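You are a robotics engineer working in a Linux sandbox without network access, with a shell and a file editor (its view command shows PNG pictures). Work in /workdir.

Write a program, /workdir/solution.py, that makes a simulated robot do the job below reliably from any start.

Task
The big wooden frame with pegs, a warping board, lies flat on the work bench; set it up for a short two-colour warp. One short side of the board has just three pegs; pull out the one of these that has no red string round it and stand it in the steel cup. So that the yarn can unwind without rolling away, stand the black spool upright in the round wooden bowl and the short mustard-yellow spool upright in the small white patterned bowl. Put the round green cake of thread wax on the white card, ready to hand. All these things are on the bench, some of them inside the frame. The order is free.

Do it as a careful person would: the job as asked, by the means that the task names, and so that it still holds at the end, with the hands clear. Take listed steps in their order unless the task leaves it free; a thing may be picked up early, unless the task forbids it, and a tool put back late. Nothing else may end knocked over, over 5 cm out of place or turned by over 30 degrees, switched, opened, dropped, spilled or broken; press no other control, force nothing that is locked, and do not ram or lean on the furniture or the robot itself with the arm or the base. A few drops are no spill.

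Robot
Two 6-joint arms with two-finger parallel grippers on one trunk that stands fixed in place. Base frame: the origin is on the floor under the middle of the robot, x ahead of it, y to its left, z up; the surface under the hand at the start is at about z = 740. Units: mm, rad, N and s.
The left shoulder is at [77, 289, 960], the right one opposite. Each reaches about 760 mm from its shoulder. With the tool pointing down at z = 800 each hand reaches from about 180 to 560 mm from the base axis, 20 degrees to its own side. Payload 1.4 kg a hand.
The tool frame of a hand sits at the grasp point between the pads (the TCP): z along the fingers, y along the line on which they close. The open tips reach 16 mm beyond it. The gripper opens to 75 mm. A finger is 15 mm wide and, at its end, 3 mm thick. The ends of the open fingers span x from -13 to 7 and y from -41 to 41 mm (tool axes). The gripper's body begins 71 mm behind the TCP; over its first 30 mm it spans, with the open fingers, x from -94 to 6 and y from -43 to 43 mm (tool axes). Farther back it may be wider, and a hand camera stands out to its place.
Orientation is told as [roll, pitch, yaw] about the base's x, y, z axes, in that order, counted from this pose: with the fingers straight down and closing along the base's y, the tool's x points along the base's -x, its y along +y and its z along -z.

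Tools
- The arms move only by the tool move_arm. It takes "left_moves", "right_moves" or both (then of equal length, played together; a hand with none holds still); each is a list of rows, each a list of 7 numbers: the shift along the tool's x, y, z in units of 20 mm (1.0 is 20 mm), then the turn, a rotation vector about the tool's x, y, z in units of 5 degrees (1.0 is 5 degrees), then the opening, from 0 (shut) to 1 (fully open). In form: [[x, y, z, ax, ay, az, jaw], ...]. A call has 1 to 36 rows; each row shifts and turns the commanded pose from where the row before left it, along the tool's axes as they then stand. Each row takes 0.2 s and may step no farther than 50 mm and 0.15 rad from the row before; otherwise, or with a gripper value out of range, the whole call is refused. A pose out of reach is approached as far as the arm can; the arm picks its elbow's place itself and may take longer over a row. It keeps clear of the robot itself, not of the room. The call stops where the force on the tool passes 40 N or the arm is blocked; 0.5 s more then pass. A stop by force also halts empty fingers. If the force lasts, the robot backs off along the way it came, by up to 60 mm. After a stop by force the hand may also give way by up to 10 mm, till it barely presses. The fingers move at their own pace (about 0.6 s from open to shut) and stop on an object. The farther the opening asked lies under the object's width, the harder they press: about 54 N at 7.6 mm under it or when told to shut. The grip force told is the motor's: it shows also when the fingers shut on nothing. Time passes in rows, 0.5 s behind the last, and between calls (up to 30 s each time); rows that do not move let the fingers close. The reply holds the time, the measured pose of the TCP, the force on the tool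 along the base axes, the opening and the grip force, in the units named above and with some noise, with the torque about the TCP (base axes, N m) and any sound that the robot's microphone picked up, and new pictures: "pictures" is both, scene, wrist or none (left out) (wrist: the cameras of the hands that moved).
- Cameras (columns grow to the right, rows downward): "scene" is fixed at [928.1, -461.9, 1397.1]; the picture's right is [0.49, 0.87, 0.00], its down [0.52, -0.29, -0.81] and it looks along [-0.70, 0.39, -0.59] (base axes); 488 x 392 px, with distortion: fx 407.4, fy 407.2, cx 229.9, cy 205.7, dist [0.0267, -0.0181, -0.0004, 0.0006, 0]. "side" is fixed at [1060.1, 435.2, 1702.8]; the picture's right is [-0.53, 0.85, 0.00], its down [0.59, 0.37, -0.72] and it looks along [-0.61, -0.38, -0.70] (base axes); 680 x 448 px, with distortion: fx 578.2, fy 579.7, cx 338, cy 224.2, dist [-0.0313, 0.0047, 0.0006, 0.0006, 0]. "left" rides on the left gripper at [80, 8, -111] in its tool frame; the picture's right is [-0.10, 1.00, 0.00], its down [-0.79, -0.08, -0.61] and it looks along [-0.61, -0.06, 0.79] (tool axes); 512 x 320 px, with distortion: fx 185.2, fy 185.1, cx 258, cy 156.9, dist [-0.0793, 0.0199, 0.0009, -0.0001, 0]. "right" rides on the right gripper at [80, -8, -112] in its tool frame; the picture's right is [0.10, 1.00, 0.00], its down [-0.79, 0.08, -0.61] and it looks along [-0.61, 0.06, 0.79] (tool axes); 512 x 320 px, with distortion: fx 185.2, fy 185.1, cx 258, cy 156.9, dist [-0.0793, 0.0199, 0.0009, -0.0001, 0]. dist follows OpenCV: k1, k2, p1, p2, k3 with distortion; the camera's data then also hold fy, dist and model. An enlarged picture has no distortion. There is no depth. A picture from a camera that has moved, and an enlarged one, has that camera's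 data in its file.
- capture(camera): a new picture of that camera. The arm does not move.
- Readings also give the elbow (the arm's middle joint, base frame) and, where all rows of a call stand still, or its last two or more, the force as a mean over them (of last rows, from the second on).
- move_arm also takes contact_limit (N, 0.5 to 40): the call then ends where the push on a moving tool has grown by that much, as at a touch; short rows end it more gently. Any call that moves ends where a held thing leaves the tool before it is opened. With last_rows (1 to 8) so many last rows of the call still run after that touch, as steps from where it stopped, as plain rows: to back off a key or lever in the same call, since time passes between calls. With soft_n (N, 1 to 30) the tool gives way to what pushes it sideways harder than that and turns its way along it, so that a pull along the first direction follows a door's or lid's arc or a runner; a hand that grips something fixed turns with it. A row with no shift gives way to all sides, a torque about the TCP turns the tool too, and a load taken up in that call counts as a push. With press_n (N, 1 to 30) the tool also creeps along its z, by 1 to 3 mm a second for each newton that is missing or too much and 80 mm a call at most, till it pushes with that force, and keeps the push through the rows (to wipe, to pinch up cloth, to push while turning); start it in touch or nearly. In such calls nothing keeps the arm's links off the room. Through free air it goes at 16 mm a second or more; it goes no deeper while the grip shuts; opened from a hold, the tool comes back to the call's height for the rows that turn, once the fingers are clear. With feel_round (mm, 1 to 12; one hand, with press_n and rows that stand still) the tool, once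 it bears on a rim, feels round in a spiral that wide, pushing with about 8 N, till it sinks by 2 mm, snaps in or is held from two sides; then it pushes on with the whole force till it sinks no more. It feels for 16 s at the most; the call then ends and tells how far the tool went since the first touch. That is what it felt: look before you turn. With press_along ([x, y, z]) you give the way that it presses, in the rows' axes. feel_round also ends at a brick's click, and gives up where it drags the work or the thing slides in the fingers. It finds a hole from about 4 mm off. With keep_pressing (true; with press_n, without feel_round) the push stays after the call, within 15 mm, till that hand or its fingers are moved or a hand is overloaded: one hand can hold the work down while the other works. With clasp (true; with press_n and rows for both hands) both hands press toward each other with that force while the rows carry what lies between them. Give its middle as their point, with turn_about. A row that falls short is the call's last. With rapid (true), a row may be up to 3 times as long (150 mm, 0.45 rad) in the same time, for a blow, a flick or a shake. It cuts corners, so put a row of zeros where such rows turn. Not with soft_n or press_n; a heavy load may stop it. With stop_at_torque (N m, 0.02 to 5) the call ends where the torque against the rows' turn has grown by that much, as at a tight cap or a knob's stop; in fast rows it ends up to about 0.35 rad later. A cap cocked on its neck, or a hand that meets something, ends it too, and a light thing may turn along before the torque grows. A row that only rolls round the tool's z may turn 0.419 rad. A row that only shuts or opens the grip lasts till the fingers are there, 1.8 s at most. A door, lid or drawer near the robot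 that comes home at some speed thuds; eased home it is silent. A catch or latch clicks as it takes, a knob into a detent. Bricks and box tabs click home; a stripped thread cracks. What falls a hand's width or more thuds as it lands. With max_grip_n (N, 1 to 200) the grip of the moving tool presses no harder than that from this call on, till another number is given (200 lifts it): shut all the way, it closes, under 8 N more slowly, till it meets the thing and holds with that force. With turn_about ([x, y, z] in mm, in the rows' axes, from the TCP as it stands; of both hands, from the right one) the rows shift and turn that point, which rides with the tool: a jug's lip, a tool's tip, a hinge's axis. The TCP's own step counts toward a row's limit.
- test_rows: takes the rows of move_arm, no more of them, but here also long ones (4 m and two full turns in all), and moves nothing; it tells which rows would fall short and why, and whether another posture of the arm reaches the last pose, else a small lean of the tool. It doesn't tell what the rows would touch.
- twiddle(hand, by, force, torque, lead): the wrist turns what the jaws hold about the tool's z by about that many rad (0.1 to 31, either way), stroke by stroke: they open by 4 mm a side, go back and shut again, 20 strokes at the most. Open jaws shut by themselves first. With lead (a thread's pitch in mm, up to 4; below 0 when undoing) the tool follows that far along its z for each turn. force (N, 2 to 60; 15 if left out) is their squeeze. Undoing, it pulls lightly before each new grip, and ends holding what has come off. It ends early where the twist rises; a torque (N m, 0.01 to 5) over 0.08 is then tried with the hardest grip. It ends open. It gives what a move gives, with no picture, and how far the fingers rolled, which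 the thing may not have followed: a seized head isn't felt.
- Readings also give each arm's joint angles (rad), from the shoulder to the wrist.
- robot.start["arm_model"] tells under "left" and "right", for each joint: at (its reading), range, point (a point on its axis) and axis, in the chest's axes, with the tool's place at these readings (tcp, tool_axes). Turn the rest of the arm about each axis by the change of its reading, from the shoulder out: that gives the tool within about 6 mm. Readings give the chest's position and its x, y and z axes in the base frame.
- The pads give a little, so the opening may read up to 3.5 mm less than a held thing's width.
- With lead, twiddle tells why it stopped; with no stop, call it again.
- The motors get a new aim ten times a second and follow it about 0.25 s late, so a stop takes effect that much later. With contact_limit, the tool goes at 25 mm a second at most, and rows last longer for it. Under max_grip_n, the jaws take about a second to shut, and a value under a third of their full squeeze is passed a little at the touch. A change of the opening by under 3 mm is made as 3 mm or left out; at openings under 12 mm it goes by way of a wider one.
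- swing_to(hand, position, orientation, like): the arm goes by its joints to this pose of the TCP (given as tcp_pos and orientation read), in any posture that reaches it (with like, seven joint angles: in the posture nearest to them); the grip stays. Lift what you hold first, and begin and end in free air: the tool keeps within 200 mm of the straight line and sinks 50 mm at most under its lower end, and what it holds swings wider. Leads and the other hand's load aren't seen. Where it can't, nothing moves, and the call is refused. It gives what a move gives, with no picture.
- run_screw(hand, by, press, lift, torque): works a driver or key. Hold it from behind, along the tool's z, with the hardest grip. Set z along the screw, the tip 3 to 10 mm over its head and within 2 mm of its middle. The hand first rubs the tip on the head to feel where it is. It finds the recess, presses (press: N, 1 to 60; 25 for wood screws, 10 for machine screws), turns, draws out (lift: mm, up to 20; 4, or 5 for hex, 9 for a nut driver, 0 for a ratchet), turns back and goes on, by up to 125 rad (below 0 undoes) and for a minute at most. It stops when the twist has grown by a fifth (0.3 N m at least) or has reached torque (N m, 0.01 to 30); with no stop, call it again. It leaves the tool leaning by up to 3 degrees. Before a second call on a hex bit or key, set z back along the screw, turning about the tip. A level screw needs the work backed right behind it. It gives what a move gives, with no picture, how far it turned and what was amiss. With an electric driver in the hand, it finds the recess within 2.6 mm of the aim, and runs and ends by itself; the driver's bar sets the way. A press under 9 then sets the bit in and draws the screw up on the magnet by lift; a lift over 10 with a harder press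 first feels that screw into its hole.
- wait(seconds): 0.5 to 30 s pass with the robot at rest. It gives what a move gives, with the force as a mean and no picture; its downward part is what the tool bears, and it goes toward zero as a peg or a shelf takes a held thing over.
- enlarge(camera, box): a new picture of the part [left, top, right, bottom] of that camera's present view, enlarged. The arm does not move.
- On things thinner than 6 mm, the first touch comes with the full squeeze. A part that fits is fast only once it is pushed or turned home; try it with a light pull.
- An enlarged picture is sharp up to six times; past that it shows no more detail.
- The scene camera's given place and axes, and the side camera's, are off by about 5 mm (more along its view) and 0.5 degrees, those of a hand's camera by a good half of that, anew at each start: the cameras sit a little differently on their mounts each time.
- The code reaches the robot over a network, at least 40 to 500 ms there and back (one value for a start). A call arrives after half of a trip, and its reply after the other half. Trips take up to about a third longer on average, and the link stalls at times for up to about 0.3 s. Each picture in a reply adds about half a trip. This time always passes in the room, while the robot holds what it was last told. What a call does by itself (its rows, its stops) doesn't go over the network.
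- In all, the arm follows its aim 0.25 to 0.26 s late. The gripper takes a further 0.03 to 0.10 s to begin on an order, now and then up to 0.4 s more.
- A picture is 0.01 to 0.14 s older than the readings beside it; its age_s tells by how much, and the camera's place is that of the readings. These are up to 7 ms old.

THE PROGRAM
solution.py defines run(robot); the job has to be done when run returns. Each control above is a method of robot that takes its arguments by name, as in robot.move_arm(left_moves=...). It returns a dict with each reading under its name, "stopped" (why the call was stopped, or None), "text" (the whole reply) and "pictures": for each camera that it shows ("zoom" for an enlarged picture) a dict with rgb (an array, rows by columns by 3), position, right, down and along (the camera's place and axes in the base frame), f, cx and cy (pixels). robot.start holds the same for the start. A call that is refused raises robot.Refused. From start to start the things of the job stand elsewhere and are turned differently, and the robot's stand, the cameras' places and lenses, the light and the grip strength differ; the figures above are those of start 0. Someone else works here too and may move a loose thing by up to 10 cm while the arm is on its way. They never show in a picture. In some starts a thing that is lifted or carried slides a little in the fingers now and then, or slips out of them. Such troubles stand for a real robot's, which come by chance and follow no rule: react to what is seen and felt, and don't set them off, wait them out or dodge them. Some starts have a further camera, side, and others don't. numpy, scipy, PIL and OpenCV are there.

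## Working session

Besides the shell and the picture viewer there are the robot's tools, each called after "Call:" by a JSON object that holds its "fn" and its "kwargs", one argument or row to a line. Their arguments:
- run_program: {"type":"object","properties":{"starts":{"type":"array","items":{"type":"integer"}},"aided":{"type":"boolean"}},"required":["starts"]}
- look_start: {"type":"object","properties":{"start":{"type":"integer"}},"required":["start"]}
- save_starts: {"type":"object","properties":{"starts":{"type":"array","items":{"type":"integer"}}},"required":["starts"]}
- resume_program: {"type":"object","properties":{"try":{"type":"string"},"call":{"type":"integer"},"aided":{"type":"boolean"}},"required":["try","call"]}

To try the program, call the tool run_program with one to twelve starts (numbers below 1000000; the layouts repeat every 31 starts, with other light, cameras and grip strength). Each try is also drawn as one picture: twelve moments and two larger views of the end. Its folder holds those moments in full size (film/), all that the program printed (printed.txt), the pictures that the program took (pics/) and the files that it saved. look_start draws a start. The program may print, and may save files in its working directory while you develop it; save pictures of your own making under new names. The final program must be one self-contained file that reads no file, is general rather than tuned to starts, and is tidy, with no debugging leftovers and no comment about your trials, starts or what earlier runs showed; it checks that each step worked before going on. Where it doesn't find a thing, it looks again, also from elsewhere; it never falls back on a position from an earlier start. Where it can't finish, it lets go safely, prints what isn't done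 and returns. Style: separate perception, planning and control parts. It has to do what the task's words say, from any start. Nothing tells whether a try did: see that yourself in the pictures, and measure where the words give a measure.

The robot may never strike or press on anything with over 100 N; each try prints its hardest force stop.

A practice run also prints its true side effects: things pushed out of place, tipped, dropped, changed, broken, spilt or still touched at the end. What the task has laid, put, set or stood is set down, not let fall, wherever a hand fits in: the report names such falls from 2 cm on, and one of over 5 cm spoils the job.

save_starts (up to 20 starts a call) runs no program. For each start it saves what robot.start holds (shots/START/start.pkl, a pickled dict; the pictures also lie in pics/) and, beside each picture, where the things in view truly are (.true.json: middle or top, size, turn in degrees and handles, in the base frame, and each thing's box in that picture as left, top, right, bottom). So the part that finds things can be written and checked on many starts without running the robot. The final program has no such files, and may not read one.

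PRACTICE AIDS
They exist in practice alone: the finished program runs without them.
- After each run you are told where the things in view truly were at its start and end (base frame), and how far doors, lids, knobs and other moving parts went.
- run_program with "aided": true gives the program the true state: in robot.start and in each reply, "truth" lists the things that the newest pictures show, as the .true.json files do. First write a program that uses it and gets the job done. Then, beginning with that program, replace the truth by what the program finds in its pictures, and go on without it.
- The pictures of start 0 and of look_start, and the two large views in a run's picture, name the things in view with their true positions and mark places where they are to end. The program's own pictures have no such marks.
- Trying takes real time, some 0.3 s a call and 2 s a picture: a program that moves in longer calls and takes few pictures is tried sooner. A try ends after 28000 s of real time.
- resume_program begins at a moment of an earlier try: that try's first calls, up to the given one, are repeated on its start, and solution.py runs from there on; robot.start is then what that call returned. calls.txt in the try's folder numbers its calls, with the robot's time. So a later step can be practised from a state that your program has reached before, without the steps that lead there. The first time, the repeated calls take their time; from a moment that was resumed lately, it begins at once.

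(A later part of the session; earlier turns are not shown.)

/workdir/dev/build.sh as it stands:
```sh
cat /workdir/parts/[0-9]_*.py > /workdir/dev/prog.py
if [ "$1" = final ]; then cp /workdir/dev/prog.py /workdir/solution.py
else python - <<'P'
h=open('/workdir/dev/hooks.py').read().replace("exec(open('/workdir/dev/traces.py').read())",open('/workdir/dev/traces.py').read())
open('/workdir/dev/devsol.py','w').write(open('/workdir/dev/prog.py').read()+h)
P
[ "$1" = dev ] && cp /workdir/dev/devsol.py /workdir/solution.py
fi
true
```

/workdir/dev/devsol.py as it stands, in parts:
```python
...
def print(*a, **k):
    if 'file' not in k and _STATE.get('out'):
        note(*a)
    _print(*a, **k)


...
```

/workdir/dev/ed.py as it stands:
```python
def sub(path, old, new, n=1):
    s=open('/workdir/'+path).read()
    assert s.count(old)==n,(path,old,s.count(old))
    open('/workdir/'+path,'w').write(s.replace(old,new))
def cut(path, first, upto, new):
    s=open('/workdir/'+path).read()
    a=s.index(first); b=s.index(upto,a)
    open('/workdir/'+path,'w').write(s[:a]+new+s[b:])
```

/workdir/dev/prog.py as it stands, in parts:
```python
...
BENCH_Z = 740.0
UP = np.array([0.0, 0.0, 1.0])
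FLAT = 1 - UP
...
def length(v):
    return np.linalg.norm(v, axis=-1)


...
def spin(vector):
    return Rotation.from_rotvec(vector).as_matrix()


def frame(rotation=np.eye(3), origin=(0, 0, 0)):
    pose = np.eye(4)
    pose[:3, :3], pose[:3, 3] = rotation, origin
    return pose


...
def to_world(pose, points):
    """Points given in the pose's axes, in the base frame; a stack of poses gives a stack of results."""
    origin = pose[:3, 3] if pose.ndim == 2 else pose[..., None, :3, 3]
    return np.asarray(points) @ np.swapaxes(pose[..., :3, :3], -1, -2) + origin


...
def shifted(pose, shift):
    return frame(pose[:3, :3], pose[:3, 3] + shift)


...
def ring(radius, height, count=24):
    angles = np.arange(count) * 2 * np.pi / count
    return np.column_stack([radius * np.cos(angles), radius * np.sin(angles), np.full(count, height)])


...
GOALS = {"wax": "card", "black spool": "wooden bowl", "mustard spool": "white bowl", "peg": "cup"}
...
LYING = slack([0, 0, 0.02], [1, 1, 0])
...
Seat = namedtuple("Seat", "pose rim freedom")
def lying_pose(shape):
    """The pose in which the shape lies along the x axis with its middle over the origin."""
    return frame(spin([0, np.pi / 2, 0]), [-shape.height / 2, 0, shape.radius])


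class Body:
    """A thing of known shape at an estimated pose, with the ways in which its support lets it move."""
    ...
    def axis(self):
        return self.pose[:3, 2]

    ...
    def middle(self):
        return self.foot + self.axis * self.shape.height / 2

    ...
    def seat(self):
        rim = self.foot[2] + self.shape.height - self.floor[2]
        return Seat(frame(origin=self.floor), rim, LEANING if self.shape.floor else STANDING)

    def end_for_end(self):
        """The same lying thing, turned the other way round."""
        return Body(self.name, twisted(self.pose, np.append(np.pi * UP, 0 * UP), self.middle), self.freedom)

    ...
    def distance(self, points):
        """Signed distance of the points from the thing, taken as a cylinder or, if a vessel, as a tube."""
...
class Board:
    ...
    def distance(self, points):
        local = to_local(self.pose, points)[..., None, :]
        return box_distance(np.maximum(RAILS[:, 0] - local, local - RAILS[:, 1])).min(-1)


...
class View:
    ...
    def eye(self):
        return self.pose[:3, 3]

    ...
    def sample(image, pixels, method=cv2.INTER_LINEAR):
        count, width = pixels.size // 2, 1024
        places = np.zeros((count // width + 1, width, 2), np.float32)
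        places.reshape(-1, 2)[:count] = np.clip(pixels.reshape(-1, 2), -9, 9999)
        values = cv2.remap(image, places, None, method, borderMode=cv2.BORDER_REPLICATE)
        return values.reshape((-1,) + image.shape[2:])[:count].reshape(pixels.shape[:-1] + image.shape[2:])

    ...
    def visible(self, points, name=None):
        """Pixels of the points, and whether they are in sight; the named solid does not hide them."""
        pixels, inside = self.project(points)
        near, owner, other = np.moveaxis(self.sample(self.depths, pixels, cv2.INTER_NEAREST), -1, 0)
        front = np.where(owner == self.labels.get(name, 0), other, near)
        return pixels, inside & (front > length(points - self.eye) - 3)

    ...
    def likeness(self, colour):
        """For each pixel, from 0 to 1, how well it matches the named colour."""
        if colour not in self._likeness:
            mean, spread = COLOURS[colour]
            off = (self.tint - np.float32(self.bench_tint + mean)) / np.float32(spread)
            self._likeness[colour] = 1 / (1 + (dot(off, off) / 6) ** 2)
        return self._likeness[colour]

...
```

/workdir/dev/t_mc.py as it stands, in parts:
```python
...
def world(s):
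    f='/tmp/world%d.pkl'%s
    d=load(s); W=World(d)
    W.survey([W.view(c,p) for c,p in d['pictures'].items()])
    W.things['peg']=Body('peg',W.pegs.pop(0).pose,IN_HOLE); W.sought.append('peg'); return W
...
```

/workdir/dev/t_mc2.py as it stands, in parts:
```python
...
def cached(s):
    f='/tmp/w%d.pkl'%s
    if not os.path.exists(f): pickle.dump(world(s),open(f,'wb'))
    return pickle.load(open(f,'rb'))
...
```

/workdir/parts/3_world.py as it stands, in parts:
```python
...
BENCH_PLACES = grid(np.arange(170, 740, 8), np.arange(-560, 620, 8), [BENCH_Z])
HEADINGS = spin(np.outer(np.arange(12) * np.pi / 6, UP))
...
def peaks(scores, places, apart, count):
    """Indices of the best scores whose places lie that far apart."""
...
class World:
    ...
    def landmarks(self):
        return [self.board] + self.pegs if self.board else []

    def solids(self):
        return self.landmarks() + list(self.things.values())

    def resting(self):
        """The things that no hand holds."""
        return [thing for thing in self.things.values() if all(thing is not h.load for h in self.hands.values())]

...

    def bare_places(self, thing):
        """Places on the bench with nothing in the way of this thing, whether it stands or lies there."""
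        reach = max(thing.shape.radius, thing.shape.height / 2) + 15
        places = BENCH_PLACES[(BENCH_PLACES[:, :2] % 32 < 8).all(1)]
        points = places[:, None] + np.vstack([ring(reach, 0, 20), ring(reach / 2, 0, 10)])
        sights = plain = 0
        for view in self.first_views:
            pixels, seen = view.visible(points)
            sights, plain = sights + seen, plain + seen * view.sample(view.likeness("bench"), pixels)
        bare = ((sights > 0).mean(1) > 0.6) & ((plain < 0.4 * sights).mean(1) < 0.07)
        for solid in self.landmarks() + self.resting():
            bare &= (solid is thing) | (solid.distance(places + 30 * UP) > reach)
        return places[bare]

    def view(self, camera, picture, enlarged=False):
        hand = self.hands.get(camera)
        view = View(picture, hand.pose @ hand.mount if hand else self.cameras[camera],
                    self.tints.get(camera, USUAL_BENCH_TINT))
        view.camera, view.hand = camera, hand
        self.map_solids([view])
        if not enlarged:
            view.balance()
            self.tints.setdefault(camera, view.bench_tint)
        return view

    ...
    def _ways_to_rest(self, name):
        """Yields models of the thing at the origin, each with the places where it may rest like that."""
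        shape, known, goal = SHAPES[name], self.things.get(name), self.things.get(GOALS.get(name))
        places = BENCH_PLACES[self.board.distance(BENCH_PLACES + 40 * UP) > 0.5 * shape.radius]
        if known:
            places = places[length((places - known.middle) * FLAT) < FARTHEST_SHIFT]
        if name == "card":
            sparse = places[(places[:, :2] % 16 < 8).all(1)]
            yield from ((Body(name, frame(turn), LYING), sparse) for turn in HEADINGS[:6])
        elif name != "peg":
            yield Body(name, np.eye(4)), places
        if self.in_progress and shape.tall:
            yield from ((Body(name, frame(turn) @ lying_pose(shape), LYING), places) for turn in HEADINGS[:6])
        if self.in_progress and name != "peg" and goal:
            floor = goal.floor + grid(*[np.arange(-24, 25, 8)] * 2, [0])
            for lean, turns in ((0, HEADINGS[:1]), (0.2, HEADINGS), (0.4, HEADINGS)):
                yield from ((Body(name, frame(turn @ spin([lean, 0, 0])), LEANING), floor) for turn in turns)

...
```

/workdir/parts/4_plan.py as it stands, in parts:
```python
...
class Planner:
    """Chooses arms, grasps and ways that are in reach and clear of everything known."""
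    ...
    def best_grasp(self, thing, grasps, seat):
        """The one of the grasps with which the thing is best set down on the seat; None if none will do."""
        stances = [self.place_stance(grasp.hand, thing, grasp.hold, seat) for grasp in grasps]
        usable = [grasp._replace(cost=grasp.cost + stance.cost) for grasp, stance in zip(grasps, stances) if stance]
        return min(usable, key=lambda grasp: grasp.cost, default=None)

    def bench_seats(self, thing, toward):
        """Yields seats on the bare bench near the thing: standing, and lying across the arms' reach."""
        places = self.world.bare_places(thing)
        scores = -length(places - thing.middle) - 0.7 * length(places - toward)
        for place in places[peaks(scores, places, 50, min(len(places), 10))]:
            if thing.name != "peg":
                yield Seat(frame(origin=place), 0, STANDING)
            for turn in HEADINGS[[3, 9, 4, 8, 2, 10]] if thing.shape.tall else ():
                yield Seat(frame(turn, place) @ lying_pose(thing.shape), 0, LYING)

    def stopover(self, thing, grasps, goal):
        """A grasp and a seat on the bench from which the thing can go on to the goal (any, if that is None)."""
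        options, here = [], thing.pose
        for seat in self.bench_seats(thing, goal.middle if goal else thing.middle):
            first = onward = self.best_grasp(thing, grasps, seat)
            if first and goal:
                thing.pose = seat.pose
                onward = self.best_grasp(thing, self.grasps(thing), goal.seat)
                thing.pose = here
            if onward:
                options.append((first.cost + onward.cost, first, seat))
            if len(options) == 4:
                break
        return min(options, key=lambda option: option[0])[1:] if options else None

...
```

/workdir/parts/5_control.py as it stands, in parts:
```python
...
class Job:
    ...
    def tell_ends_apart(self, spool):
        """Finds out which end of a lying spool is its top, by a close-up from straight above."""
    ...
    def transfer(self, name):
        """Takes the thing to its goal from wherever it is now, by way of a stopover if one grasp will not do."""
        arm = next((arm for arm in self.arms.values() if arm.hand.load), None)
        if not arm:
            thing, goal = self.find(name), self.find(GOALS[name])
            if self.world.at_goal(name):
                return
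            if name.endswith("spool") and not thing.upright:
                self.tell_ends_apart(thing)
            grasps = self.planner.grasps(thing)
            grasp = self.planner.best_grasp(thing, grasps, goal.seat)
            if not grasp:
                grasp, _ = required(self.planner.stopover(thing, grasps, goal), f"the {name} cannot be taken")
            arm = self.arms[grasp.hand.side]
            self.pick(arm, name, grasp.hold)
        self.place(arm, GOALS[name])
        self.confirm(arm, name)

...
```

```bash
cd /workdir/dev; cat t_mc2.py | head -40; cat traces.py; sed -n 80,200p hooks.py
```

```text
"""Moved things close to other things: is there a plan?"""
from t_mc import *
def cached(s):
    f='/tmp/w%d.pkl'%s
    if not os.path.exists(f): pickle.dump(world(s),open(f,'wb'))
    return pickle.load(open(f,'rb'))
if __name__=='__main__':
  rng=np.random.default_rng(1); C=collections.Counter(); T=[]
  for s in eval(sys.argv[1]):
    W=cached(s); PL=Planner(W); edge=W.board.pose[0,3]-100
    for n in eval(sys.argv[2]):
        th=W.things[n]; old=th.pose; g=W.things[GOALS[n]]
        for _ in range(2000):
            a=rng.uniform(0,6.283); th.pose=shifted(old,np.array([np.cos(a),np.sin(a),0])*rng.uniform(30,100))
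            pts=to_world(th.pose,np.vstack([ring(th.shape.radius,h,24) for h in np.linspace(5,th.shape.height,4)]))
            gap,near=min((o.distance(pts).min(),o.name) for o in W.solids() if o is not th and o.name!='card')
            inside=any(length((o.foot-th.foot)*FLAT)<o.shape.radius for o in W.things.values() if o is not th and o.name not in('card','peg'))
            if pts[:,0].min()>edge+10 and 4<gap<30 and not inside: break
        else:
            th.pose=old; continue
        t0=time.process_time(); G=PL.grasps(th); r=PL.best_grasp(th,G,g.seat); res='direct'
        if not r:
            r=PL.stopover(th,G,g); res='stop' if r else 'NONE'; r=r and r[0]
        dt=time.process_time()-t0; T.append(dt)
        C[n[:3],res]+=1
        if res=='NONE': print(s,n[:3],th.middle[:2].round(),len(G),near,'gap %.0f'%gap,'%.0fs'%dt,flush=True)
        th.pose=old
  print(sorted(C.items()),np.percentile(T,[50,90,100]))
def _after_update(w, r, dt, views):
    note('look', ','.join(v.camera for v in views), 'UNUSED' if len(r) < len(views) else '', 'cpu %.1f' % dt, 'MISSING %s' % [n for n in w.sought if n not in w.things] if len(w.things) < len(w.sought) else '', 'sight', ','.join(n[:3] for n in sorted(w.in_sight)), '|', _errors(w))
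_wrap(World, 'update', _after_update)
_wrap(World, 'fit_load', lambda w, r, dt, hand, views: note('load support %.2f' % r, 'hold', hand.hold[:3, 3], 'tilt %.1f' % np.degrees(angle_from_up(hand.load.axis)), 'open', hand.opening, _errors(w, hand.load.name)))
_wrap(Arm, 'settle', lambda a, r, dt, pose, *x, **k: note('settle', _desc(pose), 'off', twist_between(pose, a.hand.pose)[3:], np.degrees(twist_between(pose, a.hand.pose)[:3]), 'lag', twist_between(a.command, a.hand.reading)[3:]))
_wrap(Arm, 'travel', lambda a, r, dt, way: note('travel', a.hand.side, _desc(way[-1]), 'off', twist_between(way[-1], a.hand.pose)[3:]))
_wrap(Arm, 'close', lambda a, r, dt, *x: note('closed', a.hand.opening))
_wrap(Arm, 'work_loose', lambda a, r, dt, *x: note('pulled'), lambda a: note('pull'))
_wrap(Arm, 'lower', lambda a, r, dt, pose: note('lowered', 'touch' if r else '', a.hand.load.foot if a.hand.load else '', 'off', twist_between(pose, a.hand.pose)[3:], np.degrees(twist_between(pose, a.hand.pose)[:3]), 'lag', twist_between(a.command, a.hand.reading)[3:]))
_wrap(World, 'follow_frame', lambda w, r, dt, *x: note('frame moved', twist_between(_STATE['frame'], w.board.pose) * [57, 57, 57, 1, 1, 1]), lambda w, *x: _STATE.update(frame=w.board.pose))
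_wrap(World, 'find_pegs', lambda w, r, dt, views: note('pegs', not w.doubtful_pegs, np.array([evidence(views, Body('fixed peg', w.board.peg_pose(h)))[1] for h in range(7)]) * 10))
_wrap(World, 'single_out_idle_peg', before=lambda w, cu: note('redness', [[None if string_redness(v, p) is None else round(float(string_redness(v, p)), 2) for v in vs] for p, vs in zip(w.pegs, cu)]))
_wrap(Job, 'transfer', before=lambda j, *a: note('==== transfer', a))
_wrap(Job, 'run', after=lambda j, r, dt: _STATE.update(summary='undone %s cpu %.0f calls %d ' % (j.undone(), dt, _STATE['call']) + ' '.join('%s %s t%s' % (n[:3], (np.array(_TRUTH[n]['centre']) - _TRUTH[g]['centre'])[:2], _TRUTH[n].get('tilt')) for n, g in GOALS.items() if n in _TRUTH and g in _TRUTH)))


LAY = ()
def _lay(job, name, rng):
    """Test only: the arm lays the thing down somewhere near, and the program forgets that."""
    w, P = job.world, job.planner
    thing = w.things[name]; was, freedom = thing.pose, thing.freedom
    grasps = P.grasps(thing); places = w.bare_places(thing)
    places = places[length((places - thing.foot) * FLAT) < (110 if name != 'peg' else 260)]
    for _ in range(40 if len(places) else 0):
        seat = Seat(frame(spin(rng.uniform(0, 6.3) * UP), places[rng.integers(len(places))]) @ lying_pose(thing.shape), 0, LYING)
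        if name == 'wax':
            for _ in range(5000):
                a = rng.uniform(0, 6.3); p = thing.foot + rng.uniform(30, 100) * np.array([np.cos(a), np.sin(a), 0])
                pts = p + np.vstack([ring(18.6, h, 24) for h in (5, 16)])
                if 9 < min(o.distance(pts).min() for o in (w.board, w.things['cup'])) < 18 and length(p - w.things['cup'].foot) > 40: break
            seat = Seat(frame(origin=p), 0, STANDING)
            thing.pose = seat.pose; tilts = [np.degrees(np.arctan2(-g.hold[0, 2], -g.hold[2, 2])) for g in P.grasps(thing)]; thing.pose = was
            note('LAY tilts', np.round(tilts))
            if not tilts or max(tilts) > 1: continue
        g = P.best_grasp(thing, grasps, seat)
        if g and g.cost < (9 if name == 'wax' else 6): break
    else:
        return note('LAY: no plan', name)
    arm = job.arms[g.hand.side]; hand = arm.hand
    job.pick(arm, name, g.hold)
    stance = P.place_stance(hand, thing, hand.hold, seat)
    if stance is None:
        return note('LAY: no stance', name)
    job.go(arm, stance.far); job.eyes.look(hand.side); arm.settle(stance.near, 3); job.eyes.look(hand.side)
    arm.step(shifted(stance.final, HOVER * UP)); job.set_down(arm, stance, seat); job.rise(arm)
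    job.eyes.look(hand.side); job.eyes.close_ups([hand.side], thing.middle, 75)
    job.park(arm); job.eyes.look(*w.cameras); job.eyes.close_ups(w.cameras, thing.middle, 75)
    note('LAID', name, 'axis', seat.pose[:3, 2] * 10, 'at', seat.pose[:3, 3], _TRUTH.get(name))
    _STATE.setdefault('laid', []).append((name, _STATE['call'], seat.pose))
    _pickle.dump(_STATE['laid'], open('laid.pkl', 'wb'))
    thing.pose, thing.freedom = was, freedom


def _after_pegs(job, r, dt):
    rng = np.random.default_rng(int(abs(job.robot.start['left_tcp_pos'][0]) * 10))
    if LAY and not _STATE.get('laying'):
        _STATE['laying'] = True
        for n in ('black spool', 'mustard spool'):
            job.eyes.close_ups(job.world.cameras, job.world.things[n].middle, 75)
        for n in LAY:
            job.persist(_lay, job, n, rng, attempts=1)
        if 'stop' in MODE:
            raise SystemExit('laid')
MODE = ''
_wrap(Job, 'tell_pegs_apart', _after_pegs)
_wrap(World, 'lose_load', before=lambda w, hand: note('LOST', hand.load.name, _desc(hand.pose)))
_old_tube = tube_prominence
def tube_prominence(view, spool):
    r = _old_tube(view, spool); note('tube %.2f' % r, spool.axis * 10); return r


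DROP = ()
def _drop(job, arm, goal_name):
    """Test only: the fingers open on the way, once for each of the named things."""
    hand = arm.hand; name = hand.load.name
    if name in DROP and name not in _STATE.setdefault('dropped', []):
        _STATE['dropped'].append(name)
        stance = job.planner.place_stance(hand, hand.load, hand.hold, job.world.things[goal_name].seat)
        rng = np.random.default_rng(int(abs(job.robot.start['left_tcp_pos'][0]) * 10) + len(name))
        way = sampled([hand.pose, *job.planner.route(hand, stance.far)], 6)
        arm.travel(way[1:rng.integers(3, len(way))])
        job.world.lose_load(hand); arm.open(FULL_OPENING); job.robot.wait(seconds=1)
        raise Setback('DROPPED ' + name)
_wrap(Job, 'place', before=_drop)

def load_log(name):
    import glob
    from PIL import Image
    folder = '/workdir/runs/' + name
    log = _pickle.load(open(folder + '/log.pkl', 'rb'))
    files = {}
    for f in sorted(glob.glob(folder + '/pics/*.png')):
        files.setdefault(f.rsplit('_', 1)[1][:-4], []).append(f)
    for _, _, reply in log:
        for camera, picture in reply.get('pictures', {}).items():
            picture['rgb'] = np.array(Image.open(files[camera].pop(0)).convert('RGB'))
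    return log


class Replay:
    """Plays a recorded try up to a call, then hands over to the live robot (if any)."""
    def __init__(self, name, upto=None, live=None):
        self.log, self.live, self.at = load_log(name), live, 0
        self.upto = upto or len(self.log) - 1
        self.start, self.replay = self.log[0][2], live is None
        self.Refused = live.Refused if live else type('Refused', (Exception,), {})

    def __getattr__(self, name):
        def call(**kw):
            if self.at >= self.upto:
                if not self.live:
                    raise SystemExit('replay over')
                return getattr(self.live, name)(**kw)
            self.at += 1
            n, k, reply = self.log[self.at]
            if n != name or k.get('camera') != kw.get('camera'):
                raise SystemExit('replay differs at %d: %s %s, recorded %s %s' % (self.at, name, kw.get('camera'), n, k.get('camera')))
            _STATE['quiet'] = bool(self.live) and self.at < self.upto
            return reply
        return call


RESUME = None
NOSIDE = False
_print = print
def print(*a, **k):
    if 'file' not in k and _STATE.get('out'):
        note(*a)
    _print(*a, **k)


def run(robot):
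    if RESUME and getattr(robot, 'replay', False) is not True:
        _STATE['quiet'] = True
        robot = Replay(*RESUME, live=robot)
    rec = Recorder(robot)
    if getattr(robot, 'replay', False) is not True:
        _STATE['out'] = open('trace.txt', 'w')
    try:
        _plain_run(rec)
    except SystemExit as e:
        print(e)
    except Exception:
        print(_tb.format_exc())
    finally:
        print(_STATE.get('summary'))
        if getattr(robot, 'replay', False) is not True:
            strip = lambda r: dict(r, pictures={c: {k: v for k, v in p.items() if k != 'rgb'} for c, p in r.get('pictures', {}).items()})
            _pickle.dump([(n, k, strip(r)) for n, k, r in rec.log], open('log.pkl', 'wb'))
```

```bash
cd /workdir; export OMP_NUM_THREADS=1; cp -r parts dev/parts_v1; python - <<'E'
import sys; sys.path.insert(0,'dev')
from ed import *
cut('parts/3_world.py','    def bare_places(self, thing):','    def view(self, camera','''    def bare_places(self, model):
        """Places on the bench with room for the thing if it rests there as its model does at the origin."""
        reach = model.shape.radius + 18
        places = BENCH_PLACES[(BENCH_PLACES[:, :2] % 32 < 8).all(1)]
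        spine = places[:, None] + FLAT * to_world(model.pose, np.linspace(0, model.shape.height * UP, 6))
        points = np.hstack([spine + aside for aside in np.vstack([ring(reach, 0, 16), ring(reach / 2, 0, 8)])])
        sights = plain = 0
        for view in self.first_views:
            pixels, seen = view.visible(points)
            sights, plain = sights + seen, plain + seen * view.sample(view.likeness("bench"), pixels)
        bare = ((sights > 0).mean(1) > 0.6) & ((plain < 0.4 * sights).mean(1) < 0.07)
        for solid in self.landmarks() + self.resting():
            bare &= (solid.name == model.name) | (solid.distance(spine + 30 * UP).min(1) > reach)
        return places[bare]

''')
sub('parts/3_world.py','''        elif name != "peg":
            yield Body(name, np.eye(4)), places''','''        elif name != "peg" or self.in_progress:
            yield Body(name, np.eye(4)), places''',1)
cut('parts/4_plan.py','    def bench_seats(self, thing, toward):','    def stopover(self','''    def bench_seats(self, thing, toward):
        """Seats on the bare bench, the handiest first: standing, and lying across the arms' reach."""
        models, rated = [] if thing.name == "peg" else [Body(thing.name, np.eye(4))], []
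        for turn in HEADINGS[[3, 9, 4, 8, 2, 10]] if thing.shape.tall else ():
            models.append(Body(thing.name, frame(turn) @ lying_pose(thing.shape), LYING))
        for model in models:
            places = self.world.bare_places(model)
            ways = length(places - thing.middle) + 0.7 * length(places - toward)
            rated += [(ways[i], Seat(shifted(model.pose, places[i]), 0, model.freedom))
                      for i in peaks(-ways, places, 50, min(len(places), 10))]
        return [seat for _, seat in sorted(rated, key=lambda entry: entry[0])]

    def choose_top(self, peg, seat):
        """Either end of a lying peg will do as its top; takes the one by which it gets to the seat more easily."""
        rated = []
        for pose in (peg.pose, peg.end_for_end().pose):
            peg.pose = pose
            grasps = self.grasps(peg)
            direct = self.best_grasp(peg, grasps, seat)
            rated.append((direct.cost if direct else np.inf, -len(grasps), pose))
        peg.pose = min(rated, key=lambda entry: entry[:2])[2]

''')
sub('parts/5_control.py','''            if name.endswith("spool") and not thing.upright:
                self.tell_ends_apart(thing)
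''','''            if not thing.upright and name == "peg":
                self.planner.choose_top(thing, goal.seat)
            elif not thing.upright and thing.shape.tall:
                self.tell_ends_apart(thing)
''',1)
E
sed -i 's/places = w.bare_places(thing)/places = w.bare_places(Body(name, lying_pose(thing.shape)))/' dev/traces.py
sh dev/build.sh; cd dev; cat > t_d3.py <<'E'
"""A peg lying anywhere near its way: is there a plan?"""
from t_mc2 import *
rng=np.random.default_rng(1); C=collections.Counter(); T=[]
for s in eval(sys.argv[1]):
    W=cached(s); PL=Planner(W); edge=W.board.pose[0,3]-100; W.in_progress=True
    for n,g in GOALS.items():
        if n!='peg': W.things[n].pose=W.things[g].seat.pose
    peg,cup=W.things['peg'],W.things['cup']; a=peg.middle*FLAT; b=cup.middle*FLAT
    for k in range(int(sys.argv[2])):
        for _ in range(2000):
            p=a+(b-a)*rng.uniform(0,1)+rng.normal(0,70,3)*FLAT+BENCH_Z*UP
            peg.pose=frame(spin(rng.uniform(0,6.3)*UP),p)@lying_pose(peg.shape); peg.freedom=LYING
            pts=to_world(peg.pose,np.linspace(0,176*UP,20))
            gap=min(o.distance(pts+[0,0,z]).min() for o in W.solids() if o is not peg and o.name!='card' for z in (0,25))-7.4
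            if gap>1 and pts[:,0].min()>edge: break
        t0=time.process_time(); PL.choose_top(peg,cup.seat); G=PL.grasps(peg); r=PL.best_grasp(peg,G,cup.seat); res='direct'
        if not r:
            r=PL.stopover(peg,G,cup); res='stop' if r else 'NONE'
        dt=time.process_time()-t0; T.append(dt); C[res]+=1
        if res=='NONE': print(s,peg.middle[:2].round(),(peg.axis[:2]*10).round(),len(G),'gap %.0f'%gap,'%.0fs'%dt,flush=True)
print(sorted(C.items()),np.percentile(T,[50,90,100]))
E
head -20 t_mc.py; ls /tmp/w*.pkl | wc -l; timeout 550 python t_d3.py "range(0,12)" 4
```

```text
from tools import *; import sys,time,pickle,os,collections
def world(s):
    f='/tmp/world%d.pkl'%s
    d=load(s); W=World(d)
    W.survey([W.view(c,p) for c,p in d['pictures'].items()])
    W.things['peg']=Body('peg',W.pegs.pop(0).pose,IN_HOLE); W.sought.append('peg'); return W
if __name__=='__main__':
  rng=np.random.default_rng(int(sys.argv[3]) if len(sys.argv)>3 else 0); C=collections.Counter(); T=[]
  for s in eval(sys.argv[1]):
    W=world(s); PL=Planner(W); edge=W.board.pose[0,3]-100
    for n,mode in eval(sys.argv[2]):
        th=W.things[n]; old=th.pose,th.freedom; g=W.things[GOALS[n]]
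        for _ in range(200):
            a=rng.uniform(0,6.283); d=np.array([np.cos(a),np.sin(a),0]); p=(old[0][:3,3] if n!='peg' else old[0][:3,3]+rng.uniform(0,1)*(g.foot-old[0][:3,3]))*FLAT+BENCH_Z*UP+d*rng.uniform(50,100)
            if mode=='lie':
                th.pose=frame(spin((a+rng.normal(0,0.3))*UP),p+d*25)@lying_pose(th.shape); th.freedom=LYING
            else: th.pose=frame(origin=p)
            sp=placed(th.pose,th.spheres())
            if sp[:,0].min()>edge+10 and (n!='peg' or W.board.distance(sp[:,:3]+30*UP).min()>10) and all((o.distance(sp[:,:3])-sp[:,3]).min()>(3 if mode=='lie' else 12) for o in W.solids() if o is not th and o.name!='card'): break
        t0=time.process_time(); G=PL.grasps(th); r=PL.best_grasp(th,G,g.seat); res='direct'
13
1 [625. -14.] [ 4. -9.] 0 gap 7 1s
2 [630. -34.] [8. 5.] 0 gap 30 1s
3 [368.  20.] [-1. 10.] 0 gap 2 1s
6 [612. -11.] [  3. -10.] 0 gap 10 1s
[('NONE', 4), ('direct', 27), ('stop', 17)] [1.19 5.73 7.76]
```

```bash
cd /workdir; sh dev/build.sh dev; sed -i "s/^DROP = ()/DROP = ('peg',)/" solution.py; grep -n "^DROP" solution.py; cat dev/rp.py | head -30
```

```text
1946:DROP = ('peg',)
import sys; sys.path.insert(0,'/workdir/dev')
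import devsol as D
D._STATE['quiet']=True
r=D.Replay(sys.argv[1],int(sys.argv[2])); D.run(r); print(r.at)
```

Call:
{"fn": "run_program", "kwargs": {
  "starts": [1,7,15,3,9,20],
  "aided": true
}}

```text
start 1: the program ran to its end; ended at 393 s after 295 calls; force stops 0; side effects: none; picture: runs/028_start1/film.png
truly, at the start (base frame, mm): idle peg middle [430.0, -144.0, 863.0], turned -90.0 degrees; steel cup top [410.0, 100.0, 744.0], turned -90.0 degrees; yarn spool middle [420.0, 260.0, 797.0], turned -90.0 degrees; wooden bowl top [550.0, 190.0, 747.0], turned -90.0 degrees; yarn spool middle [358.0, -245.0, 779.0], turned 26.0 degrees; patterned bowl top [372.0, -353.0, 744.0], turned -110.0 degrees; wax cake middle [470.0, 0.0, 748.0], turned -90.0 degrees; warp card middle [560.0, 70.0, 740.0], turned -86.0 degrees; steel cup middle [410.0, 100.0, 798.0], turned -90.0 degrees; patterned bowl middle [372.0, -353.0, 768.0], turned -110.0 degrees; wooden bowl middle [550.0, 190.0, 770.0], turned -90.0 degrees; warping board middle [565.0, 295.0, 776.0], turned -90.0 degrees; old warp slip middle [565.0, -75.0, 740.0], its own corners [[533.0, -9.0, 740.0], [522.0, -135.0, 740.0], [597.0, -142.0, 740.0], [608.0, -15.0, 740.0]], 100% lying open; zero key middle [612.0, -501.0, 775.0], slid to -0.0 (shut 0.0, open 4.0); end counter middle [600.0, -520.0, 757.0], turned -90.0 degrees; count key middle [612.0, -535.0, 775.0], slid to -0.0 (shut 0.0, open 4.0)
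truly, at the end (base frame, mm): idle peg middle [617.0, -51.0, 782.0], turned 10.0 degrees; steel cup top [410.0, 100.0, 744.0], turned -90.0 degrees; yarn spool middle [553.0, 187.0, 803.0], turned -97.0 degrees; wooden bowl top [550.0, 190.0, 747.0], turned -90.0 degrees; yarn spool middle [375.0, -352.0, 782.0], turned 83.0 degrees; patterned bowl top [372.0, -353.0, 744.0], turned -110.0 degrees; wax cake middle [560.0, 68.0, 749.0], turned -112.0 degrees; warp card middle [559.0, 70.0, 740.0], turned -86.0 degrees; patterned bowl middle [372.0, -353.0, 768.0], turned -110.0 degrees; start ring middle [528.0, 437.0, 743.0], turned -90.0 degrees; idle peg middle [362.0, 743.0, 840.0], turned -90.0 degrees; warping board middle [564.0, 295.0, 776.0], turned -90.0 degrees; steel cup middle [410.0, 100.0, 798.0], turned -90.0 degrees; shuttle drawer middle [437.0, 457.0, 626.0], slid to 0.0 (shut 0.0, open 300.0); idle peg middle [431.0, 743.0, 841.0], turned -90.0 degrees; wooden bowl middle [550.0, 190.0, 770.0], turned -90.0 degrees
truly, parts that move: zero key slides from 0 (shut) to 4 (open) mm: -0 at the start, -0 to -0 on the way, -0 at the end; count key slides from 0 (shut) to 4 (open) mm: -0 at the start, -0 to -0 on the way, -0 at the end; tool drawer slides from 0 (shut) to 300 (open) mm: 0 at the start, 0 to 0 on the way, 0 at the end; shuttle drawer slides from 0 (shut) to 300 (open) mm: 0 at the start, 0 to 0 on the way, 0 at the end
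Setback: DROPPED peg.
Setback: the peg cannot be taken.
Setback: the peg cannot be taken.
Setback: the peg is not where it was.
Setback: the peg cannot be taken.
Setback: the peg cannot be taken.
Setback: the peg cannot be taken.
Setback: the peg cannot be taken.
Setback: the peg cannot be taken.
Setback: the peg cannot be taken.
Setback: the peg cannot be taken.
Setback: the peg cannot be taken.
Setback: the peg cannot be taken.
Setback: the peg cannot be taken.
Setback: the peg cannot be taken.
Not done: the peg is not at the cup.
undone ['peg'] cpu 72 calls 295 wax [ 1. -2.] t0 bla [ 3. -3.] t0 mus [3. 1.] t0 peg [ 207. -151.] t67

start 7: the program ran to its end; ended at 260 s after 195 calls; force stops 0; side effects: none; picture: runs/028_start7/film.png
truly, at the start (base frame, mm): idle peg middle [430.0, -144.0, 863.0], turned -90.0 degrees; steel cup top [410.0, 100.0, 744.0], turned -90.0 degrees; yarn spool middle [420.0, 260.0, 797.0], turned -90.0 degrees; wooden bowl top [550.0, 190.0, 747.0], turned -90.0 degrees; yarn spool middle [277.0, -238.0, 779.0], turned 123.0 degrees; patterned bowl top [409.0, -365.0, 744.0], turned 78.0 degrees; wax cake middle [470.0, 0.0, 748.0], turned -90.0 degrees; warp card middle [560.0, 70.0, 740.0], turned -86.0 degrees; steel cup middle [410.0, 100.0, 798.0], turned -90.0 degrees; patterned bowl middle [409.0, -365.0, 768.0], turned 78.0 degrees; wooden bowl middle [550.0, 190.0, 770.0], turned -90.0 degrees; zero key middle [612.0, -501.0, 775.0], slid to -0.0 (shut 0.0, open 4.0); end counter middle [600.0, -520.0, 757.0], turned -90.0 degrees; count key middle [612.0, -535.0, 775.0], slid to -0.0 (shut 0.0, open 4.0); warping board middle [565.0, 295.0, 776.0], turned -90.0 degrees; old warp slip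 middle [565.0, -75.0, 740.0], its own corners [[533.0, -9.0, 740.0], [522.0, -135.0, 740.0], [597.0, -142.0, 740.0], [608.0, -15.0, 740.0]], 100% lying open
truly, at the end (base frame, mm): idle peg middle [412.0, 101.0, 832.0], turned -68.0 degrees; steel cup top [410.0, 100.0, 744.0], turned -90.0 degrees; yarn spool middle [551.0, 188.0, 803.0], turned -97.0 degrees; wooden bowl top [550.0, 190.0, 747.0], turned -90.0 degrees; yarn spool middle [405.0, -368.0, 783.0], turned 91.0 degrees; patterned bowl top [407.0, -367.0, 744.0], turned 75.0 degrees; wax cake middle [560.0, 68.0, 749.0], turned -112.0 degrees; warp card middle [560.0, 71.0, 740.0], turned -86.0 degrees; patterned bowl middle [407.0, -367.0, 768.0], turned 75.0 degrees; start ring middle [528.0, 437.0, 743.0], turned -90.0 degrees; idle peg middle [362.0, 743.0, 840.0], turned -90.0 degrees; steel cup middle [410.0, 100.0, 798.0], turned -90.0 degrees; warping board middle [564.0, 295.0, 776.0], turned -90.0 degrees; idle peg middle [431.0, 743.0, 841.0], turned -90.0 degrees; wooden bowl middle [550.0, 190.0, 770.0], turned -90.0 degrees; spare peg middle [615.0, 353.0, 753.0], turned -90.0 degrees
truly, parts that move: zero key slides from 0 (shut) to 4 (open) mm: -0 at the start, -0 to -0 on the way, -0 at the end; count key slides from 0 (shut) to 4 (open) mm: -0 at the start, -0 to -0 on the way, -0 at the end; tool drawer slides from 0 (shut) to 300 (open) mm: 0 at the start, 0 to 0 on the way, 0 at the end
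Setback: DROPPED peg.
undone [] cpu 47 calls 195 wax [ 0. -3.] t0 bla [ 1. -2.] t0 mus [-2. -1.] t1 peg [2. 1.] t0

start 15: the program ran to its end; ended at 271 s after 244 calls; force stops 0; side effects: none; picture: runs/028_start15/film.png
truly, at the start (base frame, mm): idle peg middle [480.0, -194.0, 863.0], turned -90.0 degrees; steel cup top [460.0, 50.0, 744.0], turned -90.0 degrees; yarn spool middle [470.0, 210.0, 797.0], turned -90.0 degrees; wooden bowl top [600.0, 140.0, 747.0], turned -90.0 degrees; yarn spool middle [324.0, -408.0, 779.0], turned -60.0 degrees; patterned bowl top [477.0, -416.0, 744.0], turned 64.0 degrees; wax cake middle [520.0, -50.0, 748.0], turned -90.0 degrees; warp card middle [610.0, 20.0, 740.0], turned -86.0 degrees; steel cup middle [460.0, 50.0, 798.0], turned -90.0 degrees; patterned bowl middle [477.0, -416.0, 768.0], turned 64.0 degrees; tool drawer middle [486.0, -268.0, 626.0], slid to 0.0 (shut 0.0, open 300.0); end peg middle [687.0, -195.0, 866.0], turned -90.0 degrees; wooden bowl middle [600.0, 140.0, 770.0], turned -90.0 degrees; old warp slip middle [615.0, -125.0, 740.0], its own corners [[583.0, -59.0, 740.0], [572.0, -185.0, 740.0], [647.0, -192.0, 740.0], [658.0, -65.0, 740.0]], 100% lying open; pencil middle [650.0, -215.0, 744.0], turned -2.0 degrees; warping board middle [615.0, 245.0, 776.0], turned -90.0 degrees
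truly, at the end (base frame, mm): idle peg middle [552.0, 36.0, 748.0], turned -62.0 degrees; steel cup top [460.0, 50.0, 744.0], turned -90.0 degrees; yarn spool middle [602.0, 140.0, 803.0], turned -89.0 degrees; wooden bowl top [600.0, 140.0, 747.0], turned -90.0 degrees; yarn spool middle [478.0, -415.0, 782.0], turned -52.0 degrees; patterned bowl top [477.0, -416.0, 744.0], turned 64.0 degrees; wax cake middle [615.0, 22.0, 749.0], turned -105.0 degrees; warp card middle [611.0, 21.0, 740.0], turned -86.0 degrees; patterned bowl middle [477.0, -416.0, 768.0], turned 64.0 degrees; idle peg middle [412.0, 693.0, 840.0], turned -90.0 degrees; idle peg middle [481.0, 693.0, 841.0], turned -90.0 degrees; start ring middle [578.0, 387.0, 743.0], turned -90.0 degrees; shuttle drawer middle [486.0, 407.0, 626.0], slid to 0.0 (shut 0.0, open 300.0)
truly, parts that move: tool drawer slides from 0 (shut) to 300 (open) mm: 0 at the start, 0 to 0 on the way, 0 at the end; shuttle drawer slides from 0 (shut) to 300 (open) mm: 0 at the start, 0 to 0 on the way, 0 at the end; zero key slides from 0 (shut) to 4 (open) mm: -0 at the start, -0 to -0 on the way, -0 at the end; count key slides from 0 (shut) to 4 (open) mm: -0 at the start, -0 to -0 on the way, -0 at the end
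Setback: DROPPED peg.
Setback: the peg cannot be taken.
Setback: the peg cannot be taken.
Setback: the peg cannot be taken.
Setback: the peg cannot be taken.
Setback: the peg cannot be taken.
Setback: the peg cannot be taken.
Setback: the peg cannot be taken.
Setback: the peg cannot be taken.
Setback: the peg cannot be taken.
Setback: the peg cannot be taken.
Setback: the peg cannot be taken.
Setback: the peg cannot be taken.
Setback: the peg cannot be taken.
Setback: the peg cannot be taken.
Not done: the peg is not at the cup.
undone ['peg'] cpu 63 calls 244 wax [4. 1.] t0 bla [2. 0.] t0 mus [1. 1.] t0 peg [ 92. -14.] t90

start 3: the program ran to its end; ended at 355 s after 225 calls; force stops 0; side effects: none; picture: runs/028_start3/film.png
truly, at the start (base frame, mm): idle peg middle [430.0, -144.0, 863.0], turned -90.0 degrees; steel cup top [410.0, 100.0, 744.0], turned -90.0 degrees; yarn spool middle [420.0, 260.0, 797.0], turned -90.0 degrees; wooden bowl top [550.0, 190.0, 747.0], turned -90.0 degrees; yarn spool middle [318.0, -292.0, 779.0], turned 2.0 degrees; patterned bowl top [425.0, -344.0, 744.0], turned 0.0 degrees; wax cake middle [470.0, 0.0, 748.0], turned -90.0 degrees; warp card middle [560.0, 70.0, 740.0], turned -86.0 degrees; steel cup middle [410.0, 100.0, 798.0], turned -90.0 degrees; patterned bowl middle [425.0, -344.0, 768.0], turned 0.0 degrees; wooden bowl middle [550.0, 190.0, 770.0], turned -90.0 degrees; warping board middle [565.0, 295.0, 776.0], turned -90.0 degrees; old warp slip middle [565.0, -75.0, 740.0], its own corners [[533.0, -9.0, 740.0], [522.0, -135.0, 740.0], [597.0, -142.0, 740.0], [608.0, -15.0, 740.0]], 100% lying open; zero key middle [612.0, -501.0, 775.0], slid to -0.0 (shut 0.0, open 4.0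); end counter middle [600.0, -520.0, 757.0], turned -90.0 degrees; count key middle [612.0, -535.0, 775.0], slid to -0.0 (shut 0.0, open 4.0)
truly, at the end (base frame, mm): idle peg middle [413.0, 99.0, 832.0], turned -65.0 degrees; steel cup top [410.0, 100.0, 744.0], turned -90.0 degrees; yarn spool middle [551.0, 190.0, 803.0], turned -68.0 degrees; wooden bowl top [550.0, 190.0, 747.0], turned -90.0 degrees; yarn spool middle [426.0, -343.0, 782.0], turned -88.0 degrees; patterned bowl top [425.0, -344.0, 744.0], turned 0.0 degrees; wax cake middle [560.0, 66.0, 749.0], turned -112.0 degrees; warp card middle [557.0, 69.0, 740.0], turned -86.0 degrees; patterned bowl middle [425.0, -344.0, 768.0], turned 0.0 degrees; start ring middle [528.0, 437.0, 743.0], turned -90.0 degrees; idle peg middle [362.0, 743.0, 840.0], turned -90.0 degrees; steel cup middle [410.0, 100.0, 798.0], turned -90.0 degrees; warping board middle [564.0, 295.0, 776.0], turned -90.0 degrees; idle peg middle [431.0, 743.0, 841.0], turned -90.0 degrees; wooden bowl middle [550.0, 190.0, 770.0], turned -90.0 degrees; zero key middle [612.0, -501.0, 775.0], slid to -0.0 (shut 0.0, open 4.0)
truly, parts that move: zero key slides from 0 (shut) to 4 (open) mm: -0 at the start, -0 to -0 on the way, -0 at the end; count key slides from 0 (shut) to 4 (open) mm: -0 at the start, -0 to -0 on the way, -0 at the end; tool drawer slides from 0 (shut) to 300 (open) mm: 0 at the start, 0 to 0 on the way, 0 at the end
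Setback: it slipped out of the fingers.
Setback: DROPPED peg.
undone [] cpu 55 calls 225 wax [ 3. -3.] t0 bla [1. 0.] t0 mus [1. 1.] t0 peg [ 3. -1.] t0

start 9: the program ran to its end; ended at 287 s after 207 calls; force stops 0; side effects: none; picture: runs/028_start9/film.png
truly, at the start (base frame, mm): idle peg middle [430.0, -194.0, 863.0], turned -90.0 degrees; steel cup top [410.0, 50.0, 744.0], turned -90.0 degrees; yarn spool middle [420.0, 210.0, 797.0], turned -90.0 degrees; wooden bowl top [550.0, 140.0, 747.0], turned -90.0 degrees; yarn spool middle [352.0, -370.0, 779.0], turned 47.0 degrees; patterned bowl top [457.0, -331.0, 744.0], turned -88.0 degrees; wax cake middle [470.0, -50.0, 748.0], turned -90.0 degrees; warp card middle [560.0, 20.0, 740.0], turned -86.0 degrees; steel cup middle [410.0, 50.0, 798.0], turned -90.0 degrees; patterned bowl middle [457.0, -331.0, 768.0], turned -88.0 degrees; wooden bowl middle [550.0, 140.0, 770.0], turned -90.0 degrees; warping board middle [565.0, 245.0, 776.0], turned -90.0 degrees; old warp slip middle [565.0, -125.0, 740.0], its own corners [[533.0, -59.0, 740.0], [522.0, -185.0, 740.0], [597.0, -192.0, 740.0], [608.0, -65.0, 740.0]], 100% lying open; zero key middle [612.0, -551.0, 775.0], slid to -0.0 (shut 0.0, open 4.0); end counter middle [600.0, -570.0, 757.0], turned -90.0 degrees; count key middle [612.0, -585.0, 775.0], slid to -0.0 (shut 0.0, open 4.0)
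truly, at the end (base frame, mm): idle peg middle [411.0, 50.0, 832.0], turned -62.0 degrees; steel cup top [410.0, 50.0, 744.0], turned -90.0 degrees; yarn spool middle [552.0, 135.0, 803.0], turned -84.0 degrees; wooden bowl top [550.0, 140.0, 747.0], turned -90.0 degrees; yarn spool middle [455.0, -330.0, 782.0], turned 54.0 degrees; patterned bowl top [457.0, -331.0, 744.0], turned -88.0 degrees; wax cake middle [556.0, 19.0, 749.0], turned -112.0 degrees; warp card middle [558.0, 19.0, 740.0], turned -86.0 degrees; patterned bowl middle [457.0, -331.0, 768.0], turned -88.0 degrees; start ring middle [528.0, 387.0, 743.0], turned -90.0 degrees; warping board middle [564.0, 245.0, 776.0], turned -90.0 degrees; tool drawer middle [436.0, -268.0, 626.0], slid to 0.0 (shut 0.0, open 300.0); steel cup middle [410.0, 50.0, 798.0], turned -90.0 degrees; zero key middle [612.0, -551.0, 775.0], slid to -0.0 (shut 0.0, open 4.0)
truly, parts that move: zero key slides from 0 (shut) to 4 (open) mm: -0 at the start, -0 to -0 on the way, -0 at the end; count key slides from 0 (shut) to 4 (open) mm: -0 at the start, -0 to -0 on the way, -0 at the end; shuttle drawer slides from 0 (shut) to 300 (open) mm: 0 at the start, 0 to 0 on the way, 0 at the end; tool drawer slides from 0 (shut) to 300 (open) mm: 0 at the start, 0 to 0 on the way, 0 at the end
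Setback: DROPPED peg.
undone [] cpu 46 calls 207 wax [-2.  0.] t0 bla [ 2. -5.] t0 mus [-2.  1.] t0 peg [1. 0.] t0

start 20: the program ran to its end; ended at 318 s after 277 calls; force stops 0; side effects: none; picture: runs/028_start20/film.png
truly, at the start (base frame, mm): idle peg middle [430.0, -194.0, 863.0], turned -90.0 degrees; steel cup top [410.0, 50.0, 744.0], turned -90.0 degrees; yarn spool middle [420.0, 210.0, 797.0], turned -90.0 degrees; wooden bowl top [550.0, 140.0, 747.0], turned -90.0 degrees; yarn spool middle [279.0, -317.0, 779.0], turned 161.0 degrees; patterned bowl top [403.0, -410.0, 744.0], turned -107.0 degrees; wax cake middle [470.0, -50.0, 748.0], turned -90.0 degrees; warp card middle [560.0, 20.0, 740.0], turned -86.0 degrees; steel cup middle [410.0, 50.0, 798.0], turned -90.0 degrees; wooden bowl middle [550.0, 140.0, 770.0], turned -90.0 degrees; patterned bowl middle [403.0, -410.0, 768.0], turned -107.0 degrees; warping board middle [565.0, 245.0, 776.0], turned -90.0 degrees; spare peg middle [615.0, 243.0, 753.0], turned -90.0 degrees; spare peg middle [615.0, 273.0, 753.0], turned -90.0 degrees; peg tray middle [615.0, 275.0, 754.0], turned -90.0 degrees; old warp slip middle [565.0, -125.0, 740.0], its own corners [[533.0, -59.0, 740.0], [522.0, -185.0, 740.0], [597.0, -192.0, 740.0], [608.0, -65.0, 740.0]], 100% lying open
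truly, at the end (base frame, mm): idle peg middle [606.0, -45.0, 749.0], turned 45.0 degrees; steel cup top [410.0, 50.0, 744.0], turned -90.0 degrees; yarn spool middle [552.0, 139.0, 803.0], turned -90.0 degrees; wooden bowl top [549.0, 141.0, 747.0], turned -91.0 degrees; yarn spool middle [394.0, -408.0, 782.0], turned 116.0 degrees; patterned bowl top [397.0, -407.0, 744.0], turned -98.0 degrees; wax cake middle [569.0, 27.0, 749.0], turned -109.0 degrees; warp card middle [559.0, 20.0, 740.0], turned -86.0 degrees; patterned bowl middle [397.0, -407.0, 768.0], turned -98.0 degrees; idle peg middle [362.0, 693.0, 840.0], turned -90.0 degrees; start ring middle [528.0, 387.0, 743.0], turned -90.0 degrees; idle peg middle [431.0, 693.0, 841.0], turned -90.0 degrees; shuttle drawer middle [436.0, 407.0, 626.0], slid to 0.0 (shut 0.0, open 300.0); warping board middle [564.0, 245.0, 776.0], turned -90.0 degrees; tool drawer middle [436.0, -268.0, 626.0], slid to 0.0 (shut 0.0, open 300.0); steel cup middle [410.0, 50.0, 798.0], turned -90.0 degrees
truly, parts that move: tool drawer slides from 0 (shut) to 300 (open) mm: 0 at the start, 0 to 0 on the way, 0 at the end; zero key slides from 0 (shut) to 4 (open) mm: -0 at the start, -0 to -0 on the way, -0 at the end; count key slides from 0 (shut) to 4 (open) mm: -0 at the start, -0 to -0 on the way, -0 at the end; shuttle drawer slides from 0 (shut) to 300 (open) mm: 0 at the start, 0 to 0 on the way, 0 at the end
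Setback: the mustard spool is not where it was.
Setback: DROPPED peg.
Setback: the peg cannot be taken.
Setback: the peg cannot be taken.
Setback: the peg cannot be taken.
Setback: the peg cannot be taken.
Setback: the peg cannot be taken.
Setback: the peg cannot be taken.
Setback: the peg cannot be taken.
Setback: the peg cannot be taken.
Setback: the peg cannot be taken.
Setback: the peg cannot be taken.
Setback: the peg cannot be taken.
Setback: the peg cannot be taken.
Setback: the peg cannot be taken.
Setback: the peg cannot be taken.
Not done: the peg is not at the cup.
undone ['peg'] cpu 76 calls 277 wax [10.  7.] t0 bla [ 3. -2.] t0 mus [-3. -1.] t0 peg [196. -95.] t89
```

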